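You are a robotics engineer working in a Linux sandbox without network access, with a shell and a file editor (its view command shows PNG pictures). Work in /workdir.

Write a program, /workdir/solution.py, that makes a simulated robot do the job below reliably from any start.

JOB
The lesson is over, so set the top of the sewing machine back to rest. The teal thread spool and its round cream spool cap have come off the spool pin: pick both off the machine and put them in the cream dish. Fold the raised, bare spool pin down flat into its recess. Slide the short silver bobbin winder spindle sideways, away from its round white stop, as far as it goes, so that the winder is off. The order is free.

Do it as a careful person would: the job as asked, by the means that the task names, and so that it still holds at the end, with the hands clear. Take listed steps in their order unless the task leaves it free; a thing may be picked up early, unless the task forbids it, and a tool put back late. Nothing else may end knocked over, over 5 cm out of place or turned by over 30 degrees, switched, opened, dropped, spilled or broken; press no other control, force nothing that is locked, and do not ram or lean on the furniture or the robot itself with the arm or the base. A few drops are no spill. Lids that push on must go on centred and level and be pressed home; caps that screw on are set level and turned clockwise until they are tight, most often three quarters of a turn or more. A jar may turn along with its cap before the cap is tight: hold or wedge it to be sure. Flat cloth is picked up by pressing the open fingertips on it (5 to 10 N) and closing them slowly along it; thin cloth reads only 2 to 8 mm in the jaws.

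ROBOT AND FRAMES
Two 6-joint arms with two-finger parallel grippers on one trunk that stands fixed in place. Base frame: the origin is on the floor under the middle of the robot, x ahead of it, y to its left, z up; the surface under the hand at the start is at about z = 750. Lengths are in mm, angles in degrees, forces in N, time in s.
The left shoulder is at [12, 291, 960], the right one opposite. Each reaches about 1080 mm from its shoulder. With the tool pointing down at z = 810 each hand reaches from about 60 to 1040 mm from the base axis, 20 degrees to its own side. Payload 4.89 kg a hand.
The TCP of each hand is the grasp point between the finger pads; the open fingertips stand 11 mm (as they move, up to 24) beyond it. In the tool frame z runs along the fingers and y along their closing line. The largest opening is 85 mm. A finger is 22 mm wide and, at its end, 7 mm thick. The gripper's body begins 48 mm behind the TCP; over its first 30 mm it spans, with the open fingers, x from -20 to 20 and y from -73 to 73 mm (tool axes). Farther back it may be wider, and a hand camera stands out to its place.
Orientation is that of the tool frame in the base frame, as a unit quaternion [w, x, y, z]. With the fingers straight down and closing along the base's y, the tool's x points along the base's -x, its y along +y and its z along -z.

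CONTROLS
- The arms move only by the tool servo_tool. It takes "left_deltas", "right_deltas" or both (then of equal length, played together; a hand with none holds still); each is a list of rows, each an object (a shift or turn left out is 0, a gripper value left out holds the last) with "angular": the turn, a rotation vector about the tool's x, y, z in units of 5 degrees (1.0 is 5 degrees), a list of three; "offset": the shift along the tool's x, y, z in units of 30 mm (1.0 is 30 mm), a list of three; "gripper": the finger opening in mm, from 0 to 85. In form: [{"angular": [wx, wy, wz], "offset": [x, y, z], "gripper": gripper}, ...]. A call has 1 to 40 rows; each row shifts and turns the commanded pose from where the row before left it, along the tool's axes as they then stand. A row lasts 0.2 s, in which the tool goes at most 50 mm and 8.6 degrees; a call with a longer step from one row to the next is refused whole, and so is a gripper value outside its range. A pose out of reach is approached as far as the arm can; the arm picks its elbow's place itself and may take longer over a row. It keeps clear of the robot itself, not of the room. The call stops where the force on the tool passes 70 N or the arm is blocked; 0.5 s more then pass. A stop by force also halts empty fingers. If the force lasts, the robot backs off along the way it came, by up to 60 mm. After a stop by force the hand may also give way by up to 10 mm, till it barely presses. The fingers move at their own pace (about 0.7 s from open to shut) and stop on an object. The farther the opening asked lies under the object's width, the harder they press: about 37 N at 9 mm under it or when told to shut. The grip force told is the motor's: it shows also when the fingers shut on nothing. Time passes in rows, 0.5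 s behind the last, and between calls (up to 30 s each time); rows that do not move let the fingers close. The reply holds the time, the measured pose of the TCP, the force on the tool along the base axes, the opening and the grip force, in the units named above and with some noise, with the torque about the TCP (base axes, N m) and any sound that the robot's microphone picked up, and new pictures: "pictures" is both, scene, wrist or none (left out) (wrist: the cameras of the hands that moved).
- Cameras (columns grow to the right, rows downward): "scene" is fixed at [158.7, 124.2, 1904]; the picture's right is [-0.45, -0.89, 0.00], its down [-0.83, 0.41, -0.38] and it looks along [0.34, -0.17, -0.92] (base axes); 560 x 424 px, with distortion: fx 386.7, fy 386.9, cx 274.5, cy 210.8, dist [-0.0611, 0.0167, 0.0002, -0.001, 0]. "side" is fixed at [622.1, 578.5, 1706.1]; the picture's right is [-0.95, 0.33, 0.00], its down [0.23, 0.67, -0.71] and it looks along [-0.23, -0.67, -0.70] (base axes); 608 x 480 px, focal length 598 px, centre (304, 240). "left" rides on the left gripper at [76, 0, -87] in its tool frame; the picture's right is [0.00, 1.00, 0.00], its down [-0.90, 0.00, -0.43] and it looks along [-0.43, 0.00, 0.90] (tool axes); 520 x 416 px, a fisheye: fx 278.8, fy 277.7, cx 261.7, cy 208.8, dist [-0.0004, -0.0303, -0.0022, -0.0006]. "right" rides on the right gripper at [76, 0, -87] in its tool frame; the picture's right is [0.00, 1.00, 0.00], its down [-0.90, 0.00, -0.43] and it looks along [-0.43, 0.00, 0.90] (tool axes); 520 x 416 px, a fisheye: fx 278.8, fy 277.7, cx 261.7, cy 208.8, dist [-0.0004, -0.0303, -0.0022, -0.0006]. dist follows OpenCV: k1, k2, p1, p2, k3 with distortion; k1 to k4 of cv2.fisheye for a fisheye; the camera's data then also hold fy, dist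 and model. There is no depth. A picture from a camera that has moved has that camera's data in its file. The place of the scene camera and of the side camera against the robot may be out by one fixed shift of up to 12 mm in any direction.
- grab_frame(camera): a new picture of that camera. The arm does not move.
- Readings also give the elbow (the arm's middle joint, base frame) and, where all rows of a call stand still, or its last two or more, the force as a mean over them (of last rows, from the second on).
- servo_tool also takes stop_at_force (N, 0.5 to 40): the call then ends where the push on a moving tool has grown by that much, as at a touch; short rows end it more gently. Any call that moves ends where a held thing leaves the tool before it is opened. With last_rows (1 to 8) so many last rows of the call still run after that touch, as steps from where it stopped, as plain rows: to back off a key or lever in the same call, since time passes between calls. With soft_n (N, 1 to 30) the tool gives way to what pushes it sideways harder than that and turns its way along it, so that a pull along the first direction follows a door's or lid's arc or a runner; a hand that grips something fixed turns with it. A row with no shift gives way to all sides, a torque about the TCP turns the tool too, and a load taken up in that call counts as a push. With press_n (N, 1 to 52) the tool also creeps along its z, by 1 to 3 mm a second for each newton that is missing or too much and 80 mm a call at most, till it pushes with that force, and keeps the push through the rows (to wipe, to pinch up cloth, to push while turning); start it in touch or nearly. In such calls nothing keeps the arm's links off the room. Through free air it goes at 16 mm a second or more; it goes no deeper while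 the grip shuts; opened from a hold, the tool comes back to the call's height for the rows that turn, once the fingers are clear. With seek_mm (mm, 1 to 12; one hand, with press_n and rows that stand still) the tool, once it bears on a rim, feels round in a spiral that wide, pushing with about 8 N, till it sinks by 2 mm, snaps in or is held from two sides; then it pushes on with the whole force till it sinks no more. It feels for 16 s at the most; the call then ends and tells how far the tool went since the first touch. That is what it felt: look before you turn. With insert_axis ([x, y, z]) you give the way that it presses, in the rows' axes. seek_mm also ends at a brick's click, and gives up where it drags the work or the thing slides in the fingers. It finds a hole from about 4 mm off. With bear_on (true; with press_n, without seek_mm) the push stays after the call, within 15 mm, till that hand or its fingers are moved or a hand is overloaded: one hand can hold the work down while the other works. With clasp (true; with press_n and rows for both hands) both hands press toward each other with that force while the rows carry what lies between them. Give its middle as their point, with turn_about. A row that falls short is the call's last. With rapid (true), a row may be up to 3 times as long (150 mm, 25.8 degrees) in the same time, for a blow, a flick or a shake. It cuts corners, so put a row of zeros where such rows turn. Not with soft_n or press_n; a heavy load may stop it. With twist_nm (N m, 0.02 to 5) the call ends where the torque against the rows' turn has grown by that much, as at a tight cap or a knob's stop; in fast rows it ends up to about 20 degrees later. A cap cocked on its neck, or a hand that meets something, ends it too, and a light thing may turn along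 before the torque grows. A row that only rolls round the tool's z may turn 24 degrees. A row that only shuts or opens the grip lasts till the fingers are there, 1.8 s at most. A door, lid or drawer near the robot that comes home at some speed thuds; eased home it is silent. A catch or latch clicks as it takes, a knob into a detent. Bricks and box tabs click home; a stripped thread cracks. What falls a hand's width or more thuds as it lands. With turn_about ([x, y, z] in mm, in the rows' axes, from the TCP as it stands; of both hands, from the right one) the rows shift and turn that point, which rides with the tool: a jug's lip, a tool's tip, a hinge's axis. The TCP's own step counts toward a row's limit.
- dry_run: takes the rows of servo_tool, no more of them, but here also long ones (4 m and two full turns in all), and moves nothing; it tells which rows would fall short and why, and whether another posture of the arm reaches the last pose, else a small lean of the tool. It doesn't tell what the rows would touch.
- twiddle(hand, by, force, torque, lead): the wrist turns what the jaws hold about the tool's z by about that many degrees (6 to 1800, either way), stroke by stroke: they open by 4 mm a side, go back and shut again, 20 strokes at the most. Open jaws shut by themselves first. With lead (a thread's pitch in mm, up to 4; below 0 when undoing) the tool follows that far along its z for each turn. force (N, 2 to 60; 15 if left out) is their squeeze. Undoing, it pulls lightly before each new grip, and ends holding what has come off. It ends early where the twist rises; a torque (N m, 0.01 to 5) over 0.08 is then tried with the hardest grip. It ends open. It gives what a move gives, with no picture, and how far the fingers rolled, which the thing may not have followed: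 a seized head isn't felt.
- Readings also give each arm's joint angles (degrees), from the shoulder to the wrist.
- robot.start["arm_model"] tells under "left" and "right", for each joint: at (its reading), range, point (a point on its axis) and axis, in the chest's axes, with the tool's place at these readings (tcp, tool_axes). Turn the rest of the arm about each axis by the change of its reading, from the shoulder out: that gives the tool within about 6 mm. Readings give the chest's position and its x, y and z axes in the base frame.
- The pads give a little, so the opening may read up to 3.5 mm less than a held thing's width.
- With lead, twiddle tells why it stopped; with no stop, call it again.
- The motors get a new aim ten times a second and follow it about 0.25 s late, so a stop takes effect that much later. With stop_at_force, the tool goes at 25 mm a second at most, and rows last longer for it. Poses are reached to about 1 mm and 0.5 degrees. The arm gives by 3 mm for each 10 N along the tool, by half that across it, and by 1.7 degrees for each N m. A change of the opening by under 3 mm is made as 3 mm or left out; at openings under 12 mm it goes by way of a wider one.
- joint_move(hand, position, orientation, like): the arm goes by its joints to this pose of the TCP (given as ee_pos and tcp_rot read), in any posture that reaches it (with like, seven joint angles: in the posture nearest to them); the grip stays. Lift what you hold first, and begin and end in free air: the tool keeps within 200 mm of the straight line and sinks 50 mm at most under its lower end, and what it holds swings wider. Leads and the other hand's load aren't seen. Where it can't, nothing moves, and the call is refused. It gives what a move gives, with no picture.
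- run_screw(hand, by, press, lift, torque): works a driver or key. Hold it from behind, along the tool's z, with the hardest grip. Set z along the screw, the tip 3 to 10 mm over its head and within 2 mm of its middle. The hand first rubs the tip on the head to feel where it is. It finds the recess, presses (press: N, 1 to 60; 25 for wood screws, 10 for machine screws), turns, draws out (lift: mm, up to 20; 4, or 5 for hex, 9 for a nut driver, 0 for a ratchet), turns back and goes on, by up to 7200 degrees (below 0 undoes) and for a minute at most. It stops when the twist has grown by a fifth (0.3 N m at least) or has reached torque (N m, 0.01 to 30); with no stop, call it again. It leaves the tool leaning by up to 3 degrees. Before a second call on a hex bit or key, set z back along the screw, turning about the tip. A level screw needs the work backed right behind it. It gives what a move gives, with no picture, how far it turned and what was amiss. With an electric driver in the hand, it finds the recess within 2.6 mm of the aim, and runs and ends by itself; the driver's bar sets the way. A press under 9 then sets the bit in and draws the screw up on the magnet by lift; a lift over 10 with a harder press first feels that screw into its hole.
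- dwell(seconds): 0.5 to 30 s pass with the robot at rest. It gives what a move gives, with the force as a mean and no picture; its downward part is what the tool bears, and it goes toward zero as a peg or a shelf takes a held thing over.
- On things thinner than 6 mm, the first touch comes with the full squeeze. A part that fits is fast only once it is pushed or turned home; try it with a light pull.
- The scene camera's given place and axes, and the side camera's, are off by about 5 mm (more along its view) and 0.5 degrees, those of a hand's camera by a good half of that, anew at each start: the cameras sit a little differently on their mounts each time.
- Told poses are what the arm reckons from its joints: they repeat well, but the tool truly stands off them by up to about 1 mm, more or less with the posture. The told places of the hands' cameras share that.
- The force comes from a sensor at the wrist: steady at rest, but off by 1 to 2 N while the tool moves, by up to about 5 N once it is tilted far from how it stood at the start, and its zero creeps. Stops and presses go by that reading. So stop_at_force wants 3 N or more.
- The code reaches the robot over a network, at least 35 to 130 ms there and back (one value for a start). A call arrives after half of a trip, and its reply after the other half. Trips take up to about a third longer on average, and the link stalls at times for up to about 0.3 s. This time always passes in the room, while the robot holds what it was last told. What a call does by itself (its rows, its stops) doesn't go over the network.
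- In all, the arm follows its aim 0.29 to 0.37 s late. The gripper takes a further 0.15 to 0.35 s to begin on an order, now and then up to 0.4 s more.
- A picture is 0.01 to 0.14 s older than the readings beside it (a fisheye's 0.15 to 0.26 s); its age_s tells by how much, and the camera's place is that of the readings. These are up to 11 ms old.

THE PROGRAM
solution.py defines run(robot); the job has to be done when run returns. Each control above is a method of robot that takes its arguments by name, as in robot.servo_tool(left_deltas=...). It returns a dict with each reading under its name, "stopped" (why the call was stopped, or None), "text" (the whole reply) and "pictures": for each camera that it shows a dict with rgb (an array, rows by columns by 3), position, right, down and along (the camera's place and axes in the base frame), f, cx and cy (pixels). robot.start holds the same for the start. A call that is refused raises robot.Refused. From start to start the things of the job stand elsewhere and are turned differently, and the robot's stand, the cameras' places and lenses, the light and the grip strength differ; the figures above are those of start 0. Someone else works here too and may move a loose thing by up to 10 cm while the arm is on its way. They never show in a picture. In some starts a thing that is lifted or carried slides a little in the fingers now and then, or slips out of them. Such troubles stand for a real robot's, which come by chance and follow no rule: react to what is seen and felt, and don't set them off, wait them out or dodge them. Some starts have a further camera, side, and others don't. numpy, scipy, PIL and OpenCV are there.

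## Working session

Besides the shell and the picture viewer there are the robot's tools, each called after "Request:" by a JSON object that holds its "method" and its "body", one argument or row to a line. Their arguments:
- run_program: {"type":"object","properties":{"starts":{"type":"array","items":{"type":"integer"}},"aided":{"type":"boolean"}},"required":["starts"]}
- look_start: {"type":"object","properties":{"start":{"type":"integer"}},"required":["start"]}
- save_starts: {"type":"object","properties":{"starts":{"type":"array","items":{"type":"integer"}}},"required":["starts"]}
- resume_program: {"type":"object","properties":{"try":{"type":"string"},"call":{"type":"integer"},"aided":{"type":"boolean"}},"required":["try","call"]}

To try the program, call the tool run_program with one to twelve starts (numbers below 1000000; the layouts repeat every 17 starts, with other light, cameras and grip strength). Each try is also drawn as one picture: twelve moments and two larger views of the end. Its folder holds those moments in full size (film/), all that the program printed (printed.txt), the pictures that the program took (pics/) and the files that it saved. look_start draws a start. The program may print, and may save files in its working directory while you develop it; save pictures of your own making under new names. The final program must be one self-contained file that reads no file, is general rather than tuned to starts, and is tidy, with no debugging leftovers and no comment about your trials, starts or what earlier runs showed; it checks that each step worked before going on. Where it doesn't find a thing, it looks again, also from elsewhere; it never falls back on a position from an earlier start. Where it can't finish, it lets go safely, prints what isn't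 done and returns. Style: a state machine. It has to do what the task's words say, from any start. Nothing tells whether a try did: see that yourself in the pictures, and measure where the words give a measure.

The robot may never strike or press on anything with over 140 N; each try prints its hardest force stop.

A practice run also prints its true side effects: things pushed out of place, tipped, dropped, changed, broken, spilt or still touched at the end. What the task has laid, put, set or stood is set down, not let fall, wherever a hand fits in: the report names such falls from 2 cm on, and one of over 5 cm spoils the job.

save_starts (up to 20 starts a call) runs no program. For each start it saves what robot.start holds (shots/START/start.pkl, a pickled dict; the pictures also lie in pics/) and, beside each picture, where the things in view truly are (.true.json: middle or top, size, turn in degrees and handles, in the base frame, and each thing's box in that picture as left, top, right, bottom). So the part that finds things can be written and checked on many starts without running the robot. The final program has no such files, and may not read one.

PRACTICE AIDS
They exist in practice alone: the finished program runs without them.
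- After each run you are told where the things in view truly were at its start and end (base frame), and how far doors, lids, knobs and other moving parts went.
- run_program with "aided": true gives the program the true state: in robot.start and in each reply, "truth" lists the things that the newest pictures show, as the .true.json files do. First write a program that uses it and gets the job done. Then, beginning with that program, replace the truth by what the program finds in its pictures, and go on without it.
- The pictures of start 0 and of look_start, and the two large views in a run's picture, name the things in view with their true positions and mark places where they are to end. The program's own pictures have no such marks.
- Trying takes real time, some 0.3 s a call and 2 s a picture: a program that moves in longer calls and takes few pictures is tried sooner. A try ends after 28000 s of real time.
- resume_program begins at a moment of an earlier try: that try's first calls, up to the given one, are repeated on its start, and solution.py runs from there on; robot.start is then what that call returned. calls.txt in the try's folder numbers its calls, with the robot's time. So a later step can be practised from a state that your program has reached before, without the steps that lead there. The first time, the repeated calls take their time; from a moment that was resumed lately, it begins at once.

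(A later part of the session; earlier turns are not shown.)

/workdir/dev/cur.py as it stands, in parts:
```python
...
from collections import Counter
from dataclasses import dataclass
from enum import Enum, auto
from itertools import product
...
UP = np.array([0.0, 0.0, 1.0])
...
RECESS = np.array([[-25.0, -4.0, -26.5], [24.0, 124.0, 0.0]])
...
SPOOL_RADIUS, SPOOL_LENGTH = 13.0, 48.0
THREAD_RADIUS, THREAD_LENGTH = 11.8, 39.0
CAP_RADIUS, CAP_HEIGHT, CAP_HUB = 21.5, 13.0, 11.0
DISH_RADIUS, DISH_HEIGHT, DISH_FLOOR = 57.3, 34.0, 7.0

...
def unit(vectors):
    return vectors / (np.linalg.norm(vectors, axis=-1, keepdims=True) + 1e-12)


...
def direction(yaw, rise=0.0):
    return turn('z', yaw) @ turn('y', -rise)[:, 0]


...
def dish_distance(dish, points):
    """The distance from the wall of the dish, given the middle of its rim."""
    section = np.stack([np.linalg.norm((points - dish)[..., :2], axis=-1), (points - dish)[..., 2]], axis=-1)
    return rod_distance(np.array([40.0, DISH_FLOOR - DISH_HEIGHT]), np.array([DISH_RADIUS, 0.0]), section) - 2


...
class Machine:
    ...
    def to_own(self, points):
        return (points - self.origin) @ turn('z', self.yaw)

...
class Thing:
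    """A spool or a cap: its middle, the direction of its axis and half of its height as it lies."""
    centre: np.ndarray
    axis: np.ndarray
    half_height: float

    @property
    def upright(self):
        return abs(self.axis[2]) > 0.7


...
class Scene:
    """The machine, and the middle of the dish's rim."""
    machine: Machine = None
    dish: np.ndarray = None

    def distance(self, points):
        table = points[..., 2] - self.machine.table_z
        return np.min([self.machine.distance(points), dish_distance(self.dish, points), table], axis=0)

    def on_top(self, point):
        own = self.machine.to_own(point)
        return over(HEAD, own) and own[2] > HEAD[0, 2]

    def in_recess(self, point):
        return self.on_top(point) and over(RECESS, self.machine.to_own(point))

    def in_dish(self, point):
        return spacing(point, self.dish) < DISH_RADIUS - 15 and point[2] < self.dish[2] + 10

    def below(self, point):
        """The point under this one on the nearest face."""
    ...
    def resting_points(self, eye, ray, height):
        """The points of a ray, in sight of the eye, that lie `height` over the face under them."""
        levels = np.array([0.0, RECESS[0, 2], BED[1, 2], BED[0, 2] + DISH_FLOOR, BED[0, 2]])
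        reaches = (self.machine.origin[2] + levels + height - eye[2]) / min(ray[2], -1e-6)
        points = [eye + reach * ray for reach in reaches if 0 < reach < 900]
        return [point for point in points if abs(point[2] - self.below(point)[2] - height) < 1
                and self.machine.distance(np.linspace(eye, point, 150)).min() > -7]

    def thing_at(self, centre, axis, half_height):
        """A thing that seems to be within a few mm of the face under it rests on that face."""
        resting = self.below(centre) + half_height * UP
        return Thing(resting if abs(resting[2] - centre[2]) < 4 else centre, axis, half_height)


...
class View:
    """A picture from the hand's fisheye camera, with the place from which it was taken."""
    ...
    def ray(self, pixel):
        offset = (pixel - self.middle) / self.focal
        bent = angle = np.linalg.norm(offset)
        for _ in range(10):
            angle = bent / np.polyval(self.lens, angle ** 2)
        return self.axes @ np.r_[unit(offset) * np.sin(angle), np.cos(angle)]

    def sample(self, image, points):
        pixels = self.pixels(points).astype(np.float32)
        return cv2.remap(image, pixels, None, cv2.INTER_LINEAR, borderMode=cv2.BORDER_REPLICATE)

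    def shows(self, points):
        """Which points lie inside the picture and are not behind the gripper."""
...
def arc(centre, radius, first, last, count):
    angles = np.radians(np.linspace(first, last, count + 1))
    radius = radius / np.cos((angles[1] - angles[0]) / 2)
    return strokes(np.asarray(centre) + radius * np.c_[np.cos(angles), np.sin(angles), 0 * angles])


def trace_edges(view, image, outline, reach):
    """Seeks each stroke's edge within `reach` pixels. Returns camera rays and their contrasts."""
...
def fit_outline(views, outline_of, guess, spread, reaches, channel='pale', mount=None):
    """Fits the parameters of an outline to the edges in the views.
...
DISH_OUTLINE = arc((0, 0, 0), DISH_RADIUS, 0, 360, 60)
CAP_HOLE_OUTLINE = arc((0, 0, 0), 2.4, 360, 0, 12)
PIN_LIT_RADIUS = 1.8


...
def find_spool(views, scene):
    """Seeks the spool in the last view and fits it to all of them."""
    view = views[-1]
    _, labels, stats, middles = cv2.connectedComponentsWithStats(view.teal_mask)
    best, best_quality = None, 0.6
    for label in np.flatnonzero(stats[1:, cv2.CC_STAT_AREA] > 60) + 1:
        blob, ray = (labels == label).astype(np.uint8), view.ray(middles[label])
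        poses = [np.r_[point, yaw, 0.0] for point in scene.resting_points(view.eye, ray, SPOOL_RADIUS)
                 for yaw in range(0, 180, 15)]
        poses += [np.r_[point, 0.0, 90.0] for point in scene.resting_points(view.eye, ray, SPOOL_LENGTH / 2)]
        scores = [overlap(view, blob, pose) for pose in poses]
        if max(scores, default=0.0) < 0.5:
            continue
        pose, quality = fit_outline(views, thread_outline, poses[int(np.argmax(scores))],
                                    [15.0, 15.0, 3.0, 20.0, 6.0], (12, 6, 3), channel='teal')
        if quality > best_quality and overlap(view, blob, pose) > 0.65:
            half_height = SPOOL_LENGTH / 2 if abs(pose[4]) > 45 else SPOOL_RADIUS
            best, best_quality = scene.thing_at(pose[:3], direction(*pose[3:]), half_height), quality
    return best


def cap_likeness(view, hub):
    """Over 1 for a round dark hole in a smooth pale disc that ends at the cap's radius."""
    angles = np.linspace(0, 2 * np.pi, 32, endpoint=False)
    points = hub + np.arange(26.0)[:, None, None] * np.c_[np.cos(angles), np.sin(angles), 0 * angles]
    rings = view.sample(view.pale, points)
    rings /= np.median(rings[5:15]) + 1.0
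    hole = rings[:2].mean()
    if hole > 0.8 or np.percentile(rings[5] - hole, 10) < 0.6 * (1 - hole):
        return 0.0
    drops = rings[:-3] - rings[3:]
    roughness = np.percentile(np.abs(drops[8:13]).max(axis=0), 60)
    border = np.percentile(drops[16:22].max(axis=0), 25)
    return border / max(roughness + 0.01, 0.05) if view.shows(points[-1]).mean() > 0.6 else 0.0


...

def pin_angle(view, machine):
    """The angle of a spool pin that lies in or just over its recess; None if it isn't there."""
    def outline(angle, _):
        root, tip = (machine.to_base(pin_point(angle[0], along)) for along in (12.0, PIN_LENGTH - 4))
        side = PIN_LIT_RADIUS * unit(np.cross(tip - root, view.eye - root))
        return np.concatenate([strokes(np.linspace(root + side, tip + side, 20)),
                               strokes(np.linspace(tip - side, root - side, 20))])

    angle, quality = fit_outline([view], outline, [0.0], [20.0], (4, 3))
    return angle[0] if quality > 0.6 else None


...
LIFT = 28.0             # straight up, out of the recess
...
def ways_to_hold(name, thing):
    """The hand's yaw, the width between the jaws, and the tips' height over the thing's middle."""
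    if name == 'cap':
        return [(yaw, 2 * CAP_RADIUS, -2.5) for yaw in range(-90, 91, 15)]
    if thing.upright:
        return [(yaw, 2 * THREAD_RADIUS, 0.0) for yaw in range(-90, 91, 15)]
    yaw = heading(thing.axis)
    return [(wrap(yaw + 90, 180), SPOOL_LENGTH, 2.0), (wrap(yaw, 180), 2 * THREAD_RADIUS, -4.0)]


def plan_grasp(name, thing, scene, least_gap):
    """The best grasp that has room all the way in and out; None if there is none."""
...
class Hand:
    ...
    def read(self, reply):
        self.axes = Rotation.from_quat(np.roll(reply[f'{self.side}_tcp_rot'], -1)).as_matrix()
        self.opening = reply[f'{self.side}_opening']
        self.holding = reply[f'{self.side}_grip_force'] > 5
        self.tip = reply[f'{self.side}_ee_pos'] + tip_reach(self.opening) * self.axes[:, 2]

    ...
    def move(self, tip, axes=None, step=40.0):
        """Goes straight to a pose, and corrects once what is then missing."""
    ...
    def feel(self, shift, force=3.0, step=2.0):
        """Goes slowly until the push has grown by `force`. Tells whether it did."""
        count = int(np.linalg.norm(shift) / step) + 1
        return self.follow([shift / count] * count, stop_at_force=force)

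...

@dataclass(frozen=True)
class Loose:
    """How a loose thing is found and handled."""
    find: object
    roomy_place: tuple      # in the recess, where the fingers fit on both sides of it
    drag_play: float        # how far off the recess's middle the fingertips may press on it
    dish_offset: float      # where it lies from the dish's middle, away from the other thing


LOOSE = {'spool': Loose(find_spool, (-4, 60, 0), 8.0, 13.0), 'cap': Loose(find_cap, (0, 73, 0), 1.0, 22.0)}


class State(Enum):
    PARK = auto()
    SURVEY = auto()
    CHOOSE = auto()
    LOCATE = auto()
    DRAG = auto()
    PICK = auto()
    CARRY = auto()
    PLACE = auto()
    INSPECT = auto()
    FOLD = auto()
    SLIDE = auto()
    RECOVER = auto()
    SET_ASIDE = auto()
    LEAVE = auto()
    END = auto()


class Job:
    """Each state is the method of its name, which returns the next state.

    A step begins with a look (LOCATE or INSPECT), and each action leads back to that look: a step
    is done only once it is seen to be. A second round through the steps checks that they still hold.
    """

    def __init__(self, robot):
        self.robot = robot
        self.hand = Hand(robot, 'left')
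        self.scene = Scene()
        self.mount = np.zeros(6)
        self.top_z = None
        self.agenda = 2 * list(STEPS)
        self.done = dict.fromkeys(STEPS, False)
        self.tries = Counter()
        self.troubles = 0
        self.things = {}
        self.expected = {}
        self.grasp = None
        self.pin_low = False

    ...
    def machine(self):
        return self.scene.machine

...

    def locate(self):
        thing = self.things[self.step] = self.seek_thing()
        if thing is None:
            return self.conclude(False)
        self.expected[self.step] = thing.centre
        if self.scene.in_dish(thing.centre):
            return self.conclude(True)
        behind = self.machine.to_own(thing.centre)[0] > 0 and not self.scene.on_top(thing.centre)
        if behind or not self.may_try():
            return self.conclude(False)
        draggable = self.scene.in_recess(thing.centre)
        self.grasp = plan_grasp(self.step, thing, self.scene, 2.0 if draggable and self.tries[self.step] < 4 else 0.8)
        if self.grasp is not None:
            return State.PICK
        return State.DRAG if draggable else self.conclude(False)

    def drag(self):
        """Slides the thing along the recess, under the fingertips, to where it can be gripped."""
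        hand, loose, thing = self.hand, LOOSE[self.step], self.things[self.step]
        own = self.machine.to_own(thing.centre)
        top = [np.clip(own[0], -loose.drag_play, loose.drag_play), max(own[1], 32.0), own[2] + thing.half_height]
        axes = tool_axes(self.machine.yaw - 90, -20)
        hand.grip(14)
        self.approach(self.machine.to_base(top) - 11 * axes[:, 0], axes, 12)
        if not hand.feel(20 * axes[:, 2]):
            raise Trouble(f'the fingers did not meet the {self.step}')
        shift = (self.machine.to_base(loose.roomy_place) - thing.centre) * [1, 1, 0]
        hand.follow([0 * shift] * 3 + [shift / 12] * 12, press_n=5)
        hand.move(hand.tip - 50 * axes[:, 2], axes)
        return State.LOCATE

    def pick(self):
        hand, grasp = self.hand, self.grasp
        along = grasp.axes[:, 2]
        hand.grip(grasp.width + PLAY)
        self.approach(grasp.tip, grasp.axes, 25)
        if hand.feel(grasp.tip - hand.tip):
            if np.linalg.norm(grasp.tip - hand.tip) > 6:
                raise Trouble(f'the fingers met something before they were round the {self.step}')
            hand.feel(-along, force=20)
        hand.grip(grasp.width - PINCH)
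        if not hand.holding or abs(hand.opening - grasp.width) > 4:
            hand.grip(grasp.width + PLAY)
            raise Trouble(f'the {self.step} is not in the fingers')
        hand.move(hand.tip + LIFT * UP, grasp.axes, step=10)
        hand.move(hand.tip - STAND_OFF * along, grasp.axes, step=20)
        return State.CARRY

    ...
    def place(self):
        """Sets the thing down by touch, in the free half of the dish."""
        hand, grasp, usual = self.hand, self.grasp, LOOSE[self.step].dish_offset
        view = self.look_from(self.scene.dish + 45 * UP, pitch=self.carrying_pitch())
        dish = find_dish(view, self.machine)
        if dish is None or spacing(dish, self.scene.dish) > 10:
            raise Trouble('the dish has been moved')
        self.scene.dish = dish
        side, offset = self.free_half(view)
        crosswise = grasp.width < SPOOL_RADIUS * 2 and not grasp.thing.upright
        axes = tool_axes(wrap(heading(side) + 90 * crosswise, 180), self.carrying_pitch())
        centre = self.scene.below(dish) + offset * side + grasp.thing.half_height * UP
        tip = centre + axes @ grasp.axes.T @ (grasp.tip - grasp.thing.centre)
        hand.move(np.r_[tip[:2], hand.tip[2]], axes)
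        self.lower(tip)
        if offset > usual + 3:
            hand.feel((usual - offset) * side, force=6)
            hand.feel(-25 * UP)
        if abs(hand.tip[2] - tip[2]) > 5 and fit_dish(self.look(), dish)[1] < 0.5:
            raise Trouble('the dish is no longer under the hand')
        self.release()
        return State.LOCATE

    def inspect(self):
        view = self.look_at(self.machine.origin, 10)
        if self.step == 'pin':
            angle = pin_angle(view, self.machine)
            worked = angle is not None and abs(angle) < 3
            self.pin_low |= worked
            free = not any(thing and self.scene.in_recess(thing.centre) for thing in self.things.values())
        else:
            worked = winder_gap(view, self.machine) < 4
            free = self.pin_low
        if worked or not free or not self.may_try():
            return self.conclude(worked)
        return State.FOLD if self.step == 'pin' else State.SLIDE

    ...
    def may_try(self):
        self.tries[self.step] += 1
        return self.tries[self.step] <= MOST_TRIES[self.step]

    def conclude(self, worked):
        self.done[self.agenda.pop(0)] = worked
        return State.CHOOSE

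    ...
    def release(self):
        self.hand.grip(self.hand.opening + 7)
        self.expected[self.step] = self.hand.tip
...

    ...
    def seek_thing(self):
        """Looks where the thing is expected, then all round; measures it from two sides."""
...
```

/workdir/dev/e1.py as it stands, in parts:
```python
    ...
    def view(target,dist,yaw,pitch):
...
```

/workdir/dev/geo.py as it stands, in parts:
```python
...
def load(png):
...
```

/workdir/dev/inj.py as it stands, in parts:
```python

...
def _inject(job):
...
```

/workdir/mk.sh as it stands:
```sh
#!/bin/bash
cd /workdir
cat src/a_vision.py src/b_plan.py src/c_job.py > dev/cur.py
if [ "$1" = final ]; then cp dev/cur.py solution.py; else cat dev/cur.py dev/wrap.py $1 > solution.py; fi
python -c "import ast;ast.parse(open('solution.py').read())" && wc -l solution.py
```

```bash
cd /workdir && cp -r src src_bak_$(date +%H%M) && python - <<'E'
import re
def sub(path, old, new, n=1):
    s=open(path).read(); assert s.count(old)>=1, (path, old); s=s.replace(old,new) if n==0 else s.replace(old,new,n); open(path,'w').write(s)
A='src/a_vision.py'; B='src/b_plan.py'; C='src/c_job.py'
sub(A,"from dataclasses import dataclass\n","from dataclasses import dataclass, field, replace\n")
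sub(A,"CAP_RADIUS, CAP_HEIGHT, CAP_HUB = 21.5, 13.0, 11.0\n","CAP_RADIUS, CAP_HEIGHT, KNOB_RADIUS = 21.5, 13.0, 10.4\n")
sub(A,'''    """A spool or a cap: its middle, the direction of its axis and half of its height as it lies."""
    centre: np.ndarray
    axis: np.ndarray
    half_height: float

    @property
    def upright(self):
        return abs(self.axis[2]) > 0.7
''','''    """A spool or a cap, as a cylinder. A cap's axis points from its knob to its hollow side."""
    centre: np.ndarray
    axis: np.ndarray
    radius: float
    length: float

    @property
    def upright(self):
        return abs(self.axis[2]) > 0.7

    @property
    def half_height(self):
        return self.length / 2 if self.upright else self.radius

    def distance(self, points):
        along = np.abs((points - self.centre) @ self.axis)
        aside = np.linalg.norm(np.cross(points - self.centre, self.axis), axis=-1)
        return np.maximum(along - self.length / 2, aside - self.radius)
''')
sub(A,'''    """The machine, and the middle of the dish's rim."""
    machine: Machine = None
    dish: np.ndarray = None

    def distance(self, points):
        table = points[..., 2] - self.machine.table_z
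        return np.min([self.machine.distance(points), dish_distance(self.dish, points), table], axis=0)
''','''    """The machine, the middle of the dish's rim, and what lies in the dish."""
    machine: Machine = None
    dish: np.ndarray = None
    placed: dict = field(default_factory=dict)

    def distance(self, points):
        table = points[..., 2] - self.machine.table_z
        bodies = [body.distance(points) for body in (self.machine, *self.placed.values())]
        return np.min([table, dish_distance(self.dish, points), *bodies], axis=0)
''')
sub(A,'''    def thing_at(self, centre, axis, half_height):
        """A thing that seems to be within a few mm of the face under it rests on that face."""
        resting = self.below(centre) + half_height * UP
        return Thing(resting if abs(resting[2] - centre[2]) < 4 else centre, axis, half_height)
''','''    def settled(self, thing):
        """A thing that seems to be within a few mm of the face under it rests on that face."""
        resting = self.below(thing.centre) + thing.half_height * UP
        return replace(thing, centre=resting) if abs(resting[2] - thing.centre[2]) < 4 else thing
''')
sub(A,'''            half_height = SPOOL_LENGTH / 2 if abs(pose[4]) > 45 else SPOOL_RADIUS
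            best, best_quality = scene.thing_at(pose[:3], direction(*pose[3:]), half_height), quality
''','''            best = scene.settled(Thing(pose[:3], direction(*pose[3:]), SPOOL_RADIUS, SPOOL_LENGTH))
            best_quality = quality
''')
s=open(A).read()
i=s.index("def cap_likeness"); j=s.index("def pin_angle")
s=s[:i]+'''@dataclass(frozen=True)
class CapFace:
    """How the cap looks from above: a dark hole in a pale, round face."""
    axis: np.ndarray
    hole_height: float
    smooth: slice       # the radii at which the face is even
    border: slice       # the radii at which it begins to fall off


HOLLOW_UP = CapFace(UP, 11.0, slice(8, 13), slice(16, 22))
KNOB_UP = CapFace(-UP, CAP_HEIGHT, slice(4, 6), slice(7, 11))


def cap_likeness(view, hole, face):
    """Over 1 where the picture round this point looks like the cap's face."""
    angles = np.linspace(0, 2 * np.pi, 32, endpoint=False)
    radii = np.arange(face.border.stop + 4.0)
    points = hole + radii[:, None, None] * np.c_[np.cos(angles), np.sin(angles), 0 * angles]
    rings = view.sample(view.pale, points)
    rings /= np.median(rings[5:face.smooth.stop + 2]) + 1.0
    dark = rings[:2].mean()
    if dark > 0.8 or np.percentile(rings[5] - dark, 10) < 0.6 * (1 - dark) or view.shows(points[-1]).mean() < 0.6:
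        return 0.0
    if face is KNOB_UP and np.mean(trace_edges(view, view.pale, hole + CAP_BRIM_OUTLINE, 2)[1] > 5) < 0.4:
        return 0.0
    drops = rings[:-3] - rings[3:]
    roughness = np.percentile(np.abs(drops[face.smooth]).max(axis=0), 60)
    return np.percentile(drops[face.border].max(axis=0), 25) / max(roughness + 0.01, 0.05)


def spot_cap(view, scene, face):
    """The cap's hole as one view tells it, at the height that suits it best."""
    near, wide = (cv2.GaussianBlur(view.pale, (0, 0), size) for size in (0.8, 4.0))
    darkness = (wide - near) / (wide + 25)
    darkest = darkness == cv2.dilate(darkness, np.ones((7, 7), np.uint8))
    rays = [view.ray(spot[::-1]) for spot in np.argwhere(darkest & (darkness > 0.08) & (wide > 40))]
    holes = [hole for ray in rays for hole in scene.resting_points(view.eye, ray, face.hole_height)]
    scores = [cap_likeness(view, hole, face) for hole in holes]
    if max(scores, default=0.0) < 1.0:
        return None
    hole = holes[int(np.argmax(scores))]
    return fit_outline([view], lambda place, _: CAP_HOLE_OUTLINE + place, hole, [3.0, 3.0, 0.1], (2, 2))[0]


def cross_sights(sightings):
    """Where the lines from eyes to points meet; the last point if they don't."""
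    last = sightings[-1][1]

    def misses(trial):
        return np.concatenate([np.cross(trial - eye, unit(point - eye)) for eye, point in sightings]
                              + [0.05 * (trial - last)])

    crossing = least_squares(misses, last)
    return crossing.x if np.abs(crossing.fun).max() < 4 else last


def find_cap(views, scene):
    for face in (HOLLOW_UP, KNOB_UP):
        sightings = [(view.eye, hole) for view in views for hole in [spot_cap(view, scene, face)] if hole is not None]
        if sightings:
            centre = cross_sights(sightings) + (CAP_HEIGHT / 2 - face.hole_height) * UP
            return scene.settled(Thing(centre, face.axis, CAP_RADIUS, CAP_HEIGHT))
    return None


'''+s[j:]
open(A,'w').write(s)
sub(A,"CAP_HOLE_OUTLINE = arc((0, 0, 0), 2.4, 360, 0, 12)\n","CAP_HOLE_OUTLINE = arc((0, 0, 0), 2.4, 360, 0, 12)\nCAP_BRIM_OUTLINE = arc((0, 0, 1.5 - CAP_HEIGHT), CAP_RADIUS - 0.5, 0, 360, 32)\n")
sub(B,'''    if name == 'cap':
        return [(yaw, 2 * CAP_RADIUS, -2.5) for yaw in range(-90, 91, 15)]
''','''    if name == 'cap':
        width, height = (2 * CAP_RADIUS, -2.5) if thing.axis[2] > 0 else (2 * KNOB_RADIUS, 0.0)
        return [(yaw, width, height) for yaw in range(-90, 91, 15)]
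''')
s=open(C).read()
i=s.index("    def locate(self):"); j=s.index("    def drag(self):")
s=s[:i]+'''    def locate(self):
        """Finds the thing. Unless it lies in the dish as it was set down, plans how to take it."""
        scene, step = self.scene, self.step
        scene.placed.pop(step, None)
        thing = self.things[step] = self.seek_thing()
        if thing is None:
            return self.conclude(False)
        self.expected[step] = thing.centre
        arrived, draggable = scene.in_dish(thing.centre), scene.in_recess(thing.centre)
        behind = self.machine.to_own(thing.centre)[0] > 0 and not scene.on_top(thing.centre)
        if not (arrived and step in self.set_down) and not behind and self.may_try():
            self.grasp = plan_grasp(step, thing, scene, 2.0 if draggable and self.tries[step] < 4 else 0.8)
            if self.grasp is not None:
                return State.PICK
            if draggable:
                return State.DRAG
        if arrived:
            scene.placed[step] = thing
        return self.conclude(arrived)

'''+s[j:]
open(C,'w').write(s)
sub(C,"        self.expected = {}\n","        self.expected = {}\n        self.set_down = set()\n")
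sub(C,'''        hand.move(hand.tip + LIFT * UP, grasp.axes, step=10)
''','''        self.set_down.discard(self.step)
        under_handle = self.machine.to_own(grasp.thing.centre)[0] + grasp.thing.radius - RECESS[1, 0]
        if self.scene.in_recess(grasp.thing.centre) and under_handle > 1:
            hand.feel(-(under_handle + 1) * direction(self.machine.yaw), force=10)
        hand.move(hand.tip + LIFT * UP, grasp.axes, step=10)
''')
sub(C,'''        self.release()
        return State.LOCATE
''','''        self.release()
        self.set_down.add(self.step)
        return State.LOCATE
''')
sub(C,"abs(angle) < 3","abs(angle) < 4")
E
./mk.sh dev/inj.py
cat > dev/t20.py <<'E'
# cap detector over all logged pictures: true and false finds of both faces
import pickle,glob,sys,numpy as np
sys.path.insert(0,'dev')
from cur import *
from multiprocessing import Pool
np.set_printoptions(precision=1,suppress=True,linewidth=200)
def one(f):
    out=[]
    for i,e in enumerate(pickle.load(open(f,'rb'))):
        if len(e)<8: return out
        st,p,tr,names,op,m,dish,mount=e
        if m is None or dish is None or st not in('locate','place','inspect'): continue
        sc=Scene(Machine(np.array(m[0]),m[1]),dish); v=View(p,op,mount)
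        h=spot_cap(v,sc,KNOB_UP)
        t=tr.get('spool cap')
        if h is not None or (t and t['tilt']<90 and 'spool cap' in names):
            out.append((f,i,st,None if h is None else sc.machine.to_own(h),None if h is None else round(float(cap_likeness(v,h,KNOB_UP)),1),t and t['tilt'],t and h is not None and h-t['centre']))
    return out
if __name__=='__main__':
    fs=sorted(f for a in sys.argv[1:] for f in glob.glob('runs/%s_*/log.pkl'%a))
    for o in Pool().map(one,fs):
        for r in o: print(*r)
E
nproc; time python dev/t20.py 017 018 019 | cut -c1-150 | head -80
```

```text
1184 solution.py
2
runs/019_start5/log.pkl 20 locate [ 11.5  84.8 -13.5] 5.1 0 [-0.2  0.9  5.6]
runs/019_start5/log.pkl 21 locate [ 11.9  84.8 -13.5] 5.4 0 [0.1 0.8 5.6]
runs/019_start5/log.pkl 22 locate [ 11.7  84.9 -13.5] 4.8 0 [0.  1.  5.6]
runs/019_start5/log.pkl 23 locate [ 11.8  84.8 -13.5] 5.2 0 [0.1 0.9 5.6]
runs/019_start5/log.pkl 24 locate None None 0 False
runs/019_start5/log.pkl 25 locate None None 0 False
runs/019_start5/log.pkl 26 locate [ 11.4  84.9 -13.5] 5.4 0 [-0.3  1.   5.6]
runs/019_start5/log.pkl 27 locate [ 12.   84.5 -13.5] 4.9 0 [0.3 0.5 5.6]
runs/019_start5/log.pkl 28 locate [ 11.5  84.9 -13.5] 4.9 0 [-0.3  1.   5.6]
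runs/019_start5/log.pkl 29 locate [ 11.8  84.9 -13.5] 5.2 0 [0.  0.9 5.6]
runs/019_start5/log.pkl 30 locate None None 0 False
runs/019_start5/log.pkl 31 locate None None 0 False
runs/019_start5/log.pkl 32 locate None None 0 False
runs/019_start5/log.pkl 33 locate None None 0 False
runs/019_start5/log.pkl 34 locate None None 0 False
runs/019_start5/log.pkl 35 locate None None 0 False
runs/019_start5/log.pkl 36 locate None None 0 False
runs/019_start5/log.pkl 37 locate None None 0 False
runs/019_start5/log.pkl 38 locate None None 0 False
runs/019_start5/log.pkl 39 locate None None 0 False
runs/019_start5/log.pkl 40 locate None None 0 False
runs/019_start5/log.pkl 41 locate None None 0 False
runs/019_start5/log.pkl 42 inspect [ 11.7  84.9 -13.5] 5.7 0 [0.  0.9 5.6]
runs/019_start5/log.pkl 43 inspect [ 11.7  84.8 -13.5] 3.0 0 [-0.   0.8  5.6]
runs/019_start5/log.pkl 44 inspect [ 11.7  84.8 -13.5] 2.6 0 [-0.   0.8  5.6]
runs/019_start5/log.pkl 45 inspect [ 11.9  84.7 -13.5] 2.9 0 [0.2 0.8 5.6]
runs/019_start5/log.pkl 46 locate None None 0 False
runs/019_start5/log.pkl 47 locate None None 0 False
runs/019_start5/log.pkl 48 locate [ 11.6  84.9 -13.5] 3.3 0 [-0.1  0.9  5.6]
runs/019_start5/log.pkl 49 locate [ 11.9  84.5 -13.5] 5.3 0 [0.2 0.5 5.6]
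runs/019_start5/log.pkl 50 locate [ 11.9  85.  -13.5] 2.9 0 [0.2 1.  5.6]
runs/019_start5/log.pkl 51 locate [ 12.   85.  -13.5] 5.6 0 [0.2 1.  5.6]
runs/019_start5/log.pkl 52 locate None None 0 False
runs/019_start5/log.pkl 53 locate None None 0 False
runs/019_start5/log.pkl 54 locate [ 11.5  84.8 -13.5] 4.1 0 [-0.2  0.8  5.6]
runs/019_start5/log.pkl 55 locate [ 11.7  84.7 -13.5] 3.2 0 [-0.1  0.7  5.6]
runs/019_start5/log.pkl 56 locate [ 11.5  84.8 -13.5] 1.7 0 [-0.2  0.9  5.6]
runs/019_start5/log.pkl 57 locate [ 11.6  84.9 -13.5] 2.6 0 [-0.2  0.9  5.6]
runs/019_start5/log.pkl 58 locate None None 0 False
runs/019_start5/log.pkl 59 locate None None 0 False
runs/019_start5/log.pkl 60 locate None None 0 False
runs/019_start5/log.pkl 61 locate None None 0 False
runs/019_start5/log.pkl 62 locate None None 0 False
runs/019_start5/log.pkl 63 locate None None 0 False
runs/019_start5/log.pkl 64 locate None None 0 False
runs/019_start5/log.pkl 65 locate None None 0 False
runs/019_start5/log.pkl 66 locate None None 0 False
runs/019_start5/log.pkl 67 locate None None 0 False
runs/019_start5/log.pkl 68 locate None None 0 False
runs/019_start5/log.pkl 69 locate None None 0 False
runs/019_start5/log.pkl 70 inspect [ 11.9  85.  -13.5] 2.5 0 [0.1 1.  5.6]
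runs/019_start5/log.pkl 71 inspect [ 11.9  85.1 -13.5] 2.9 0 [0.1 1.1 5.6]
real	0m55.568s
user	1m40.356s
sys	0m0.536s
```

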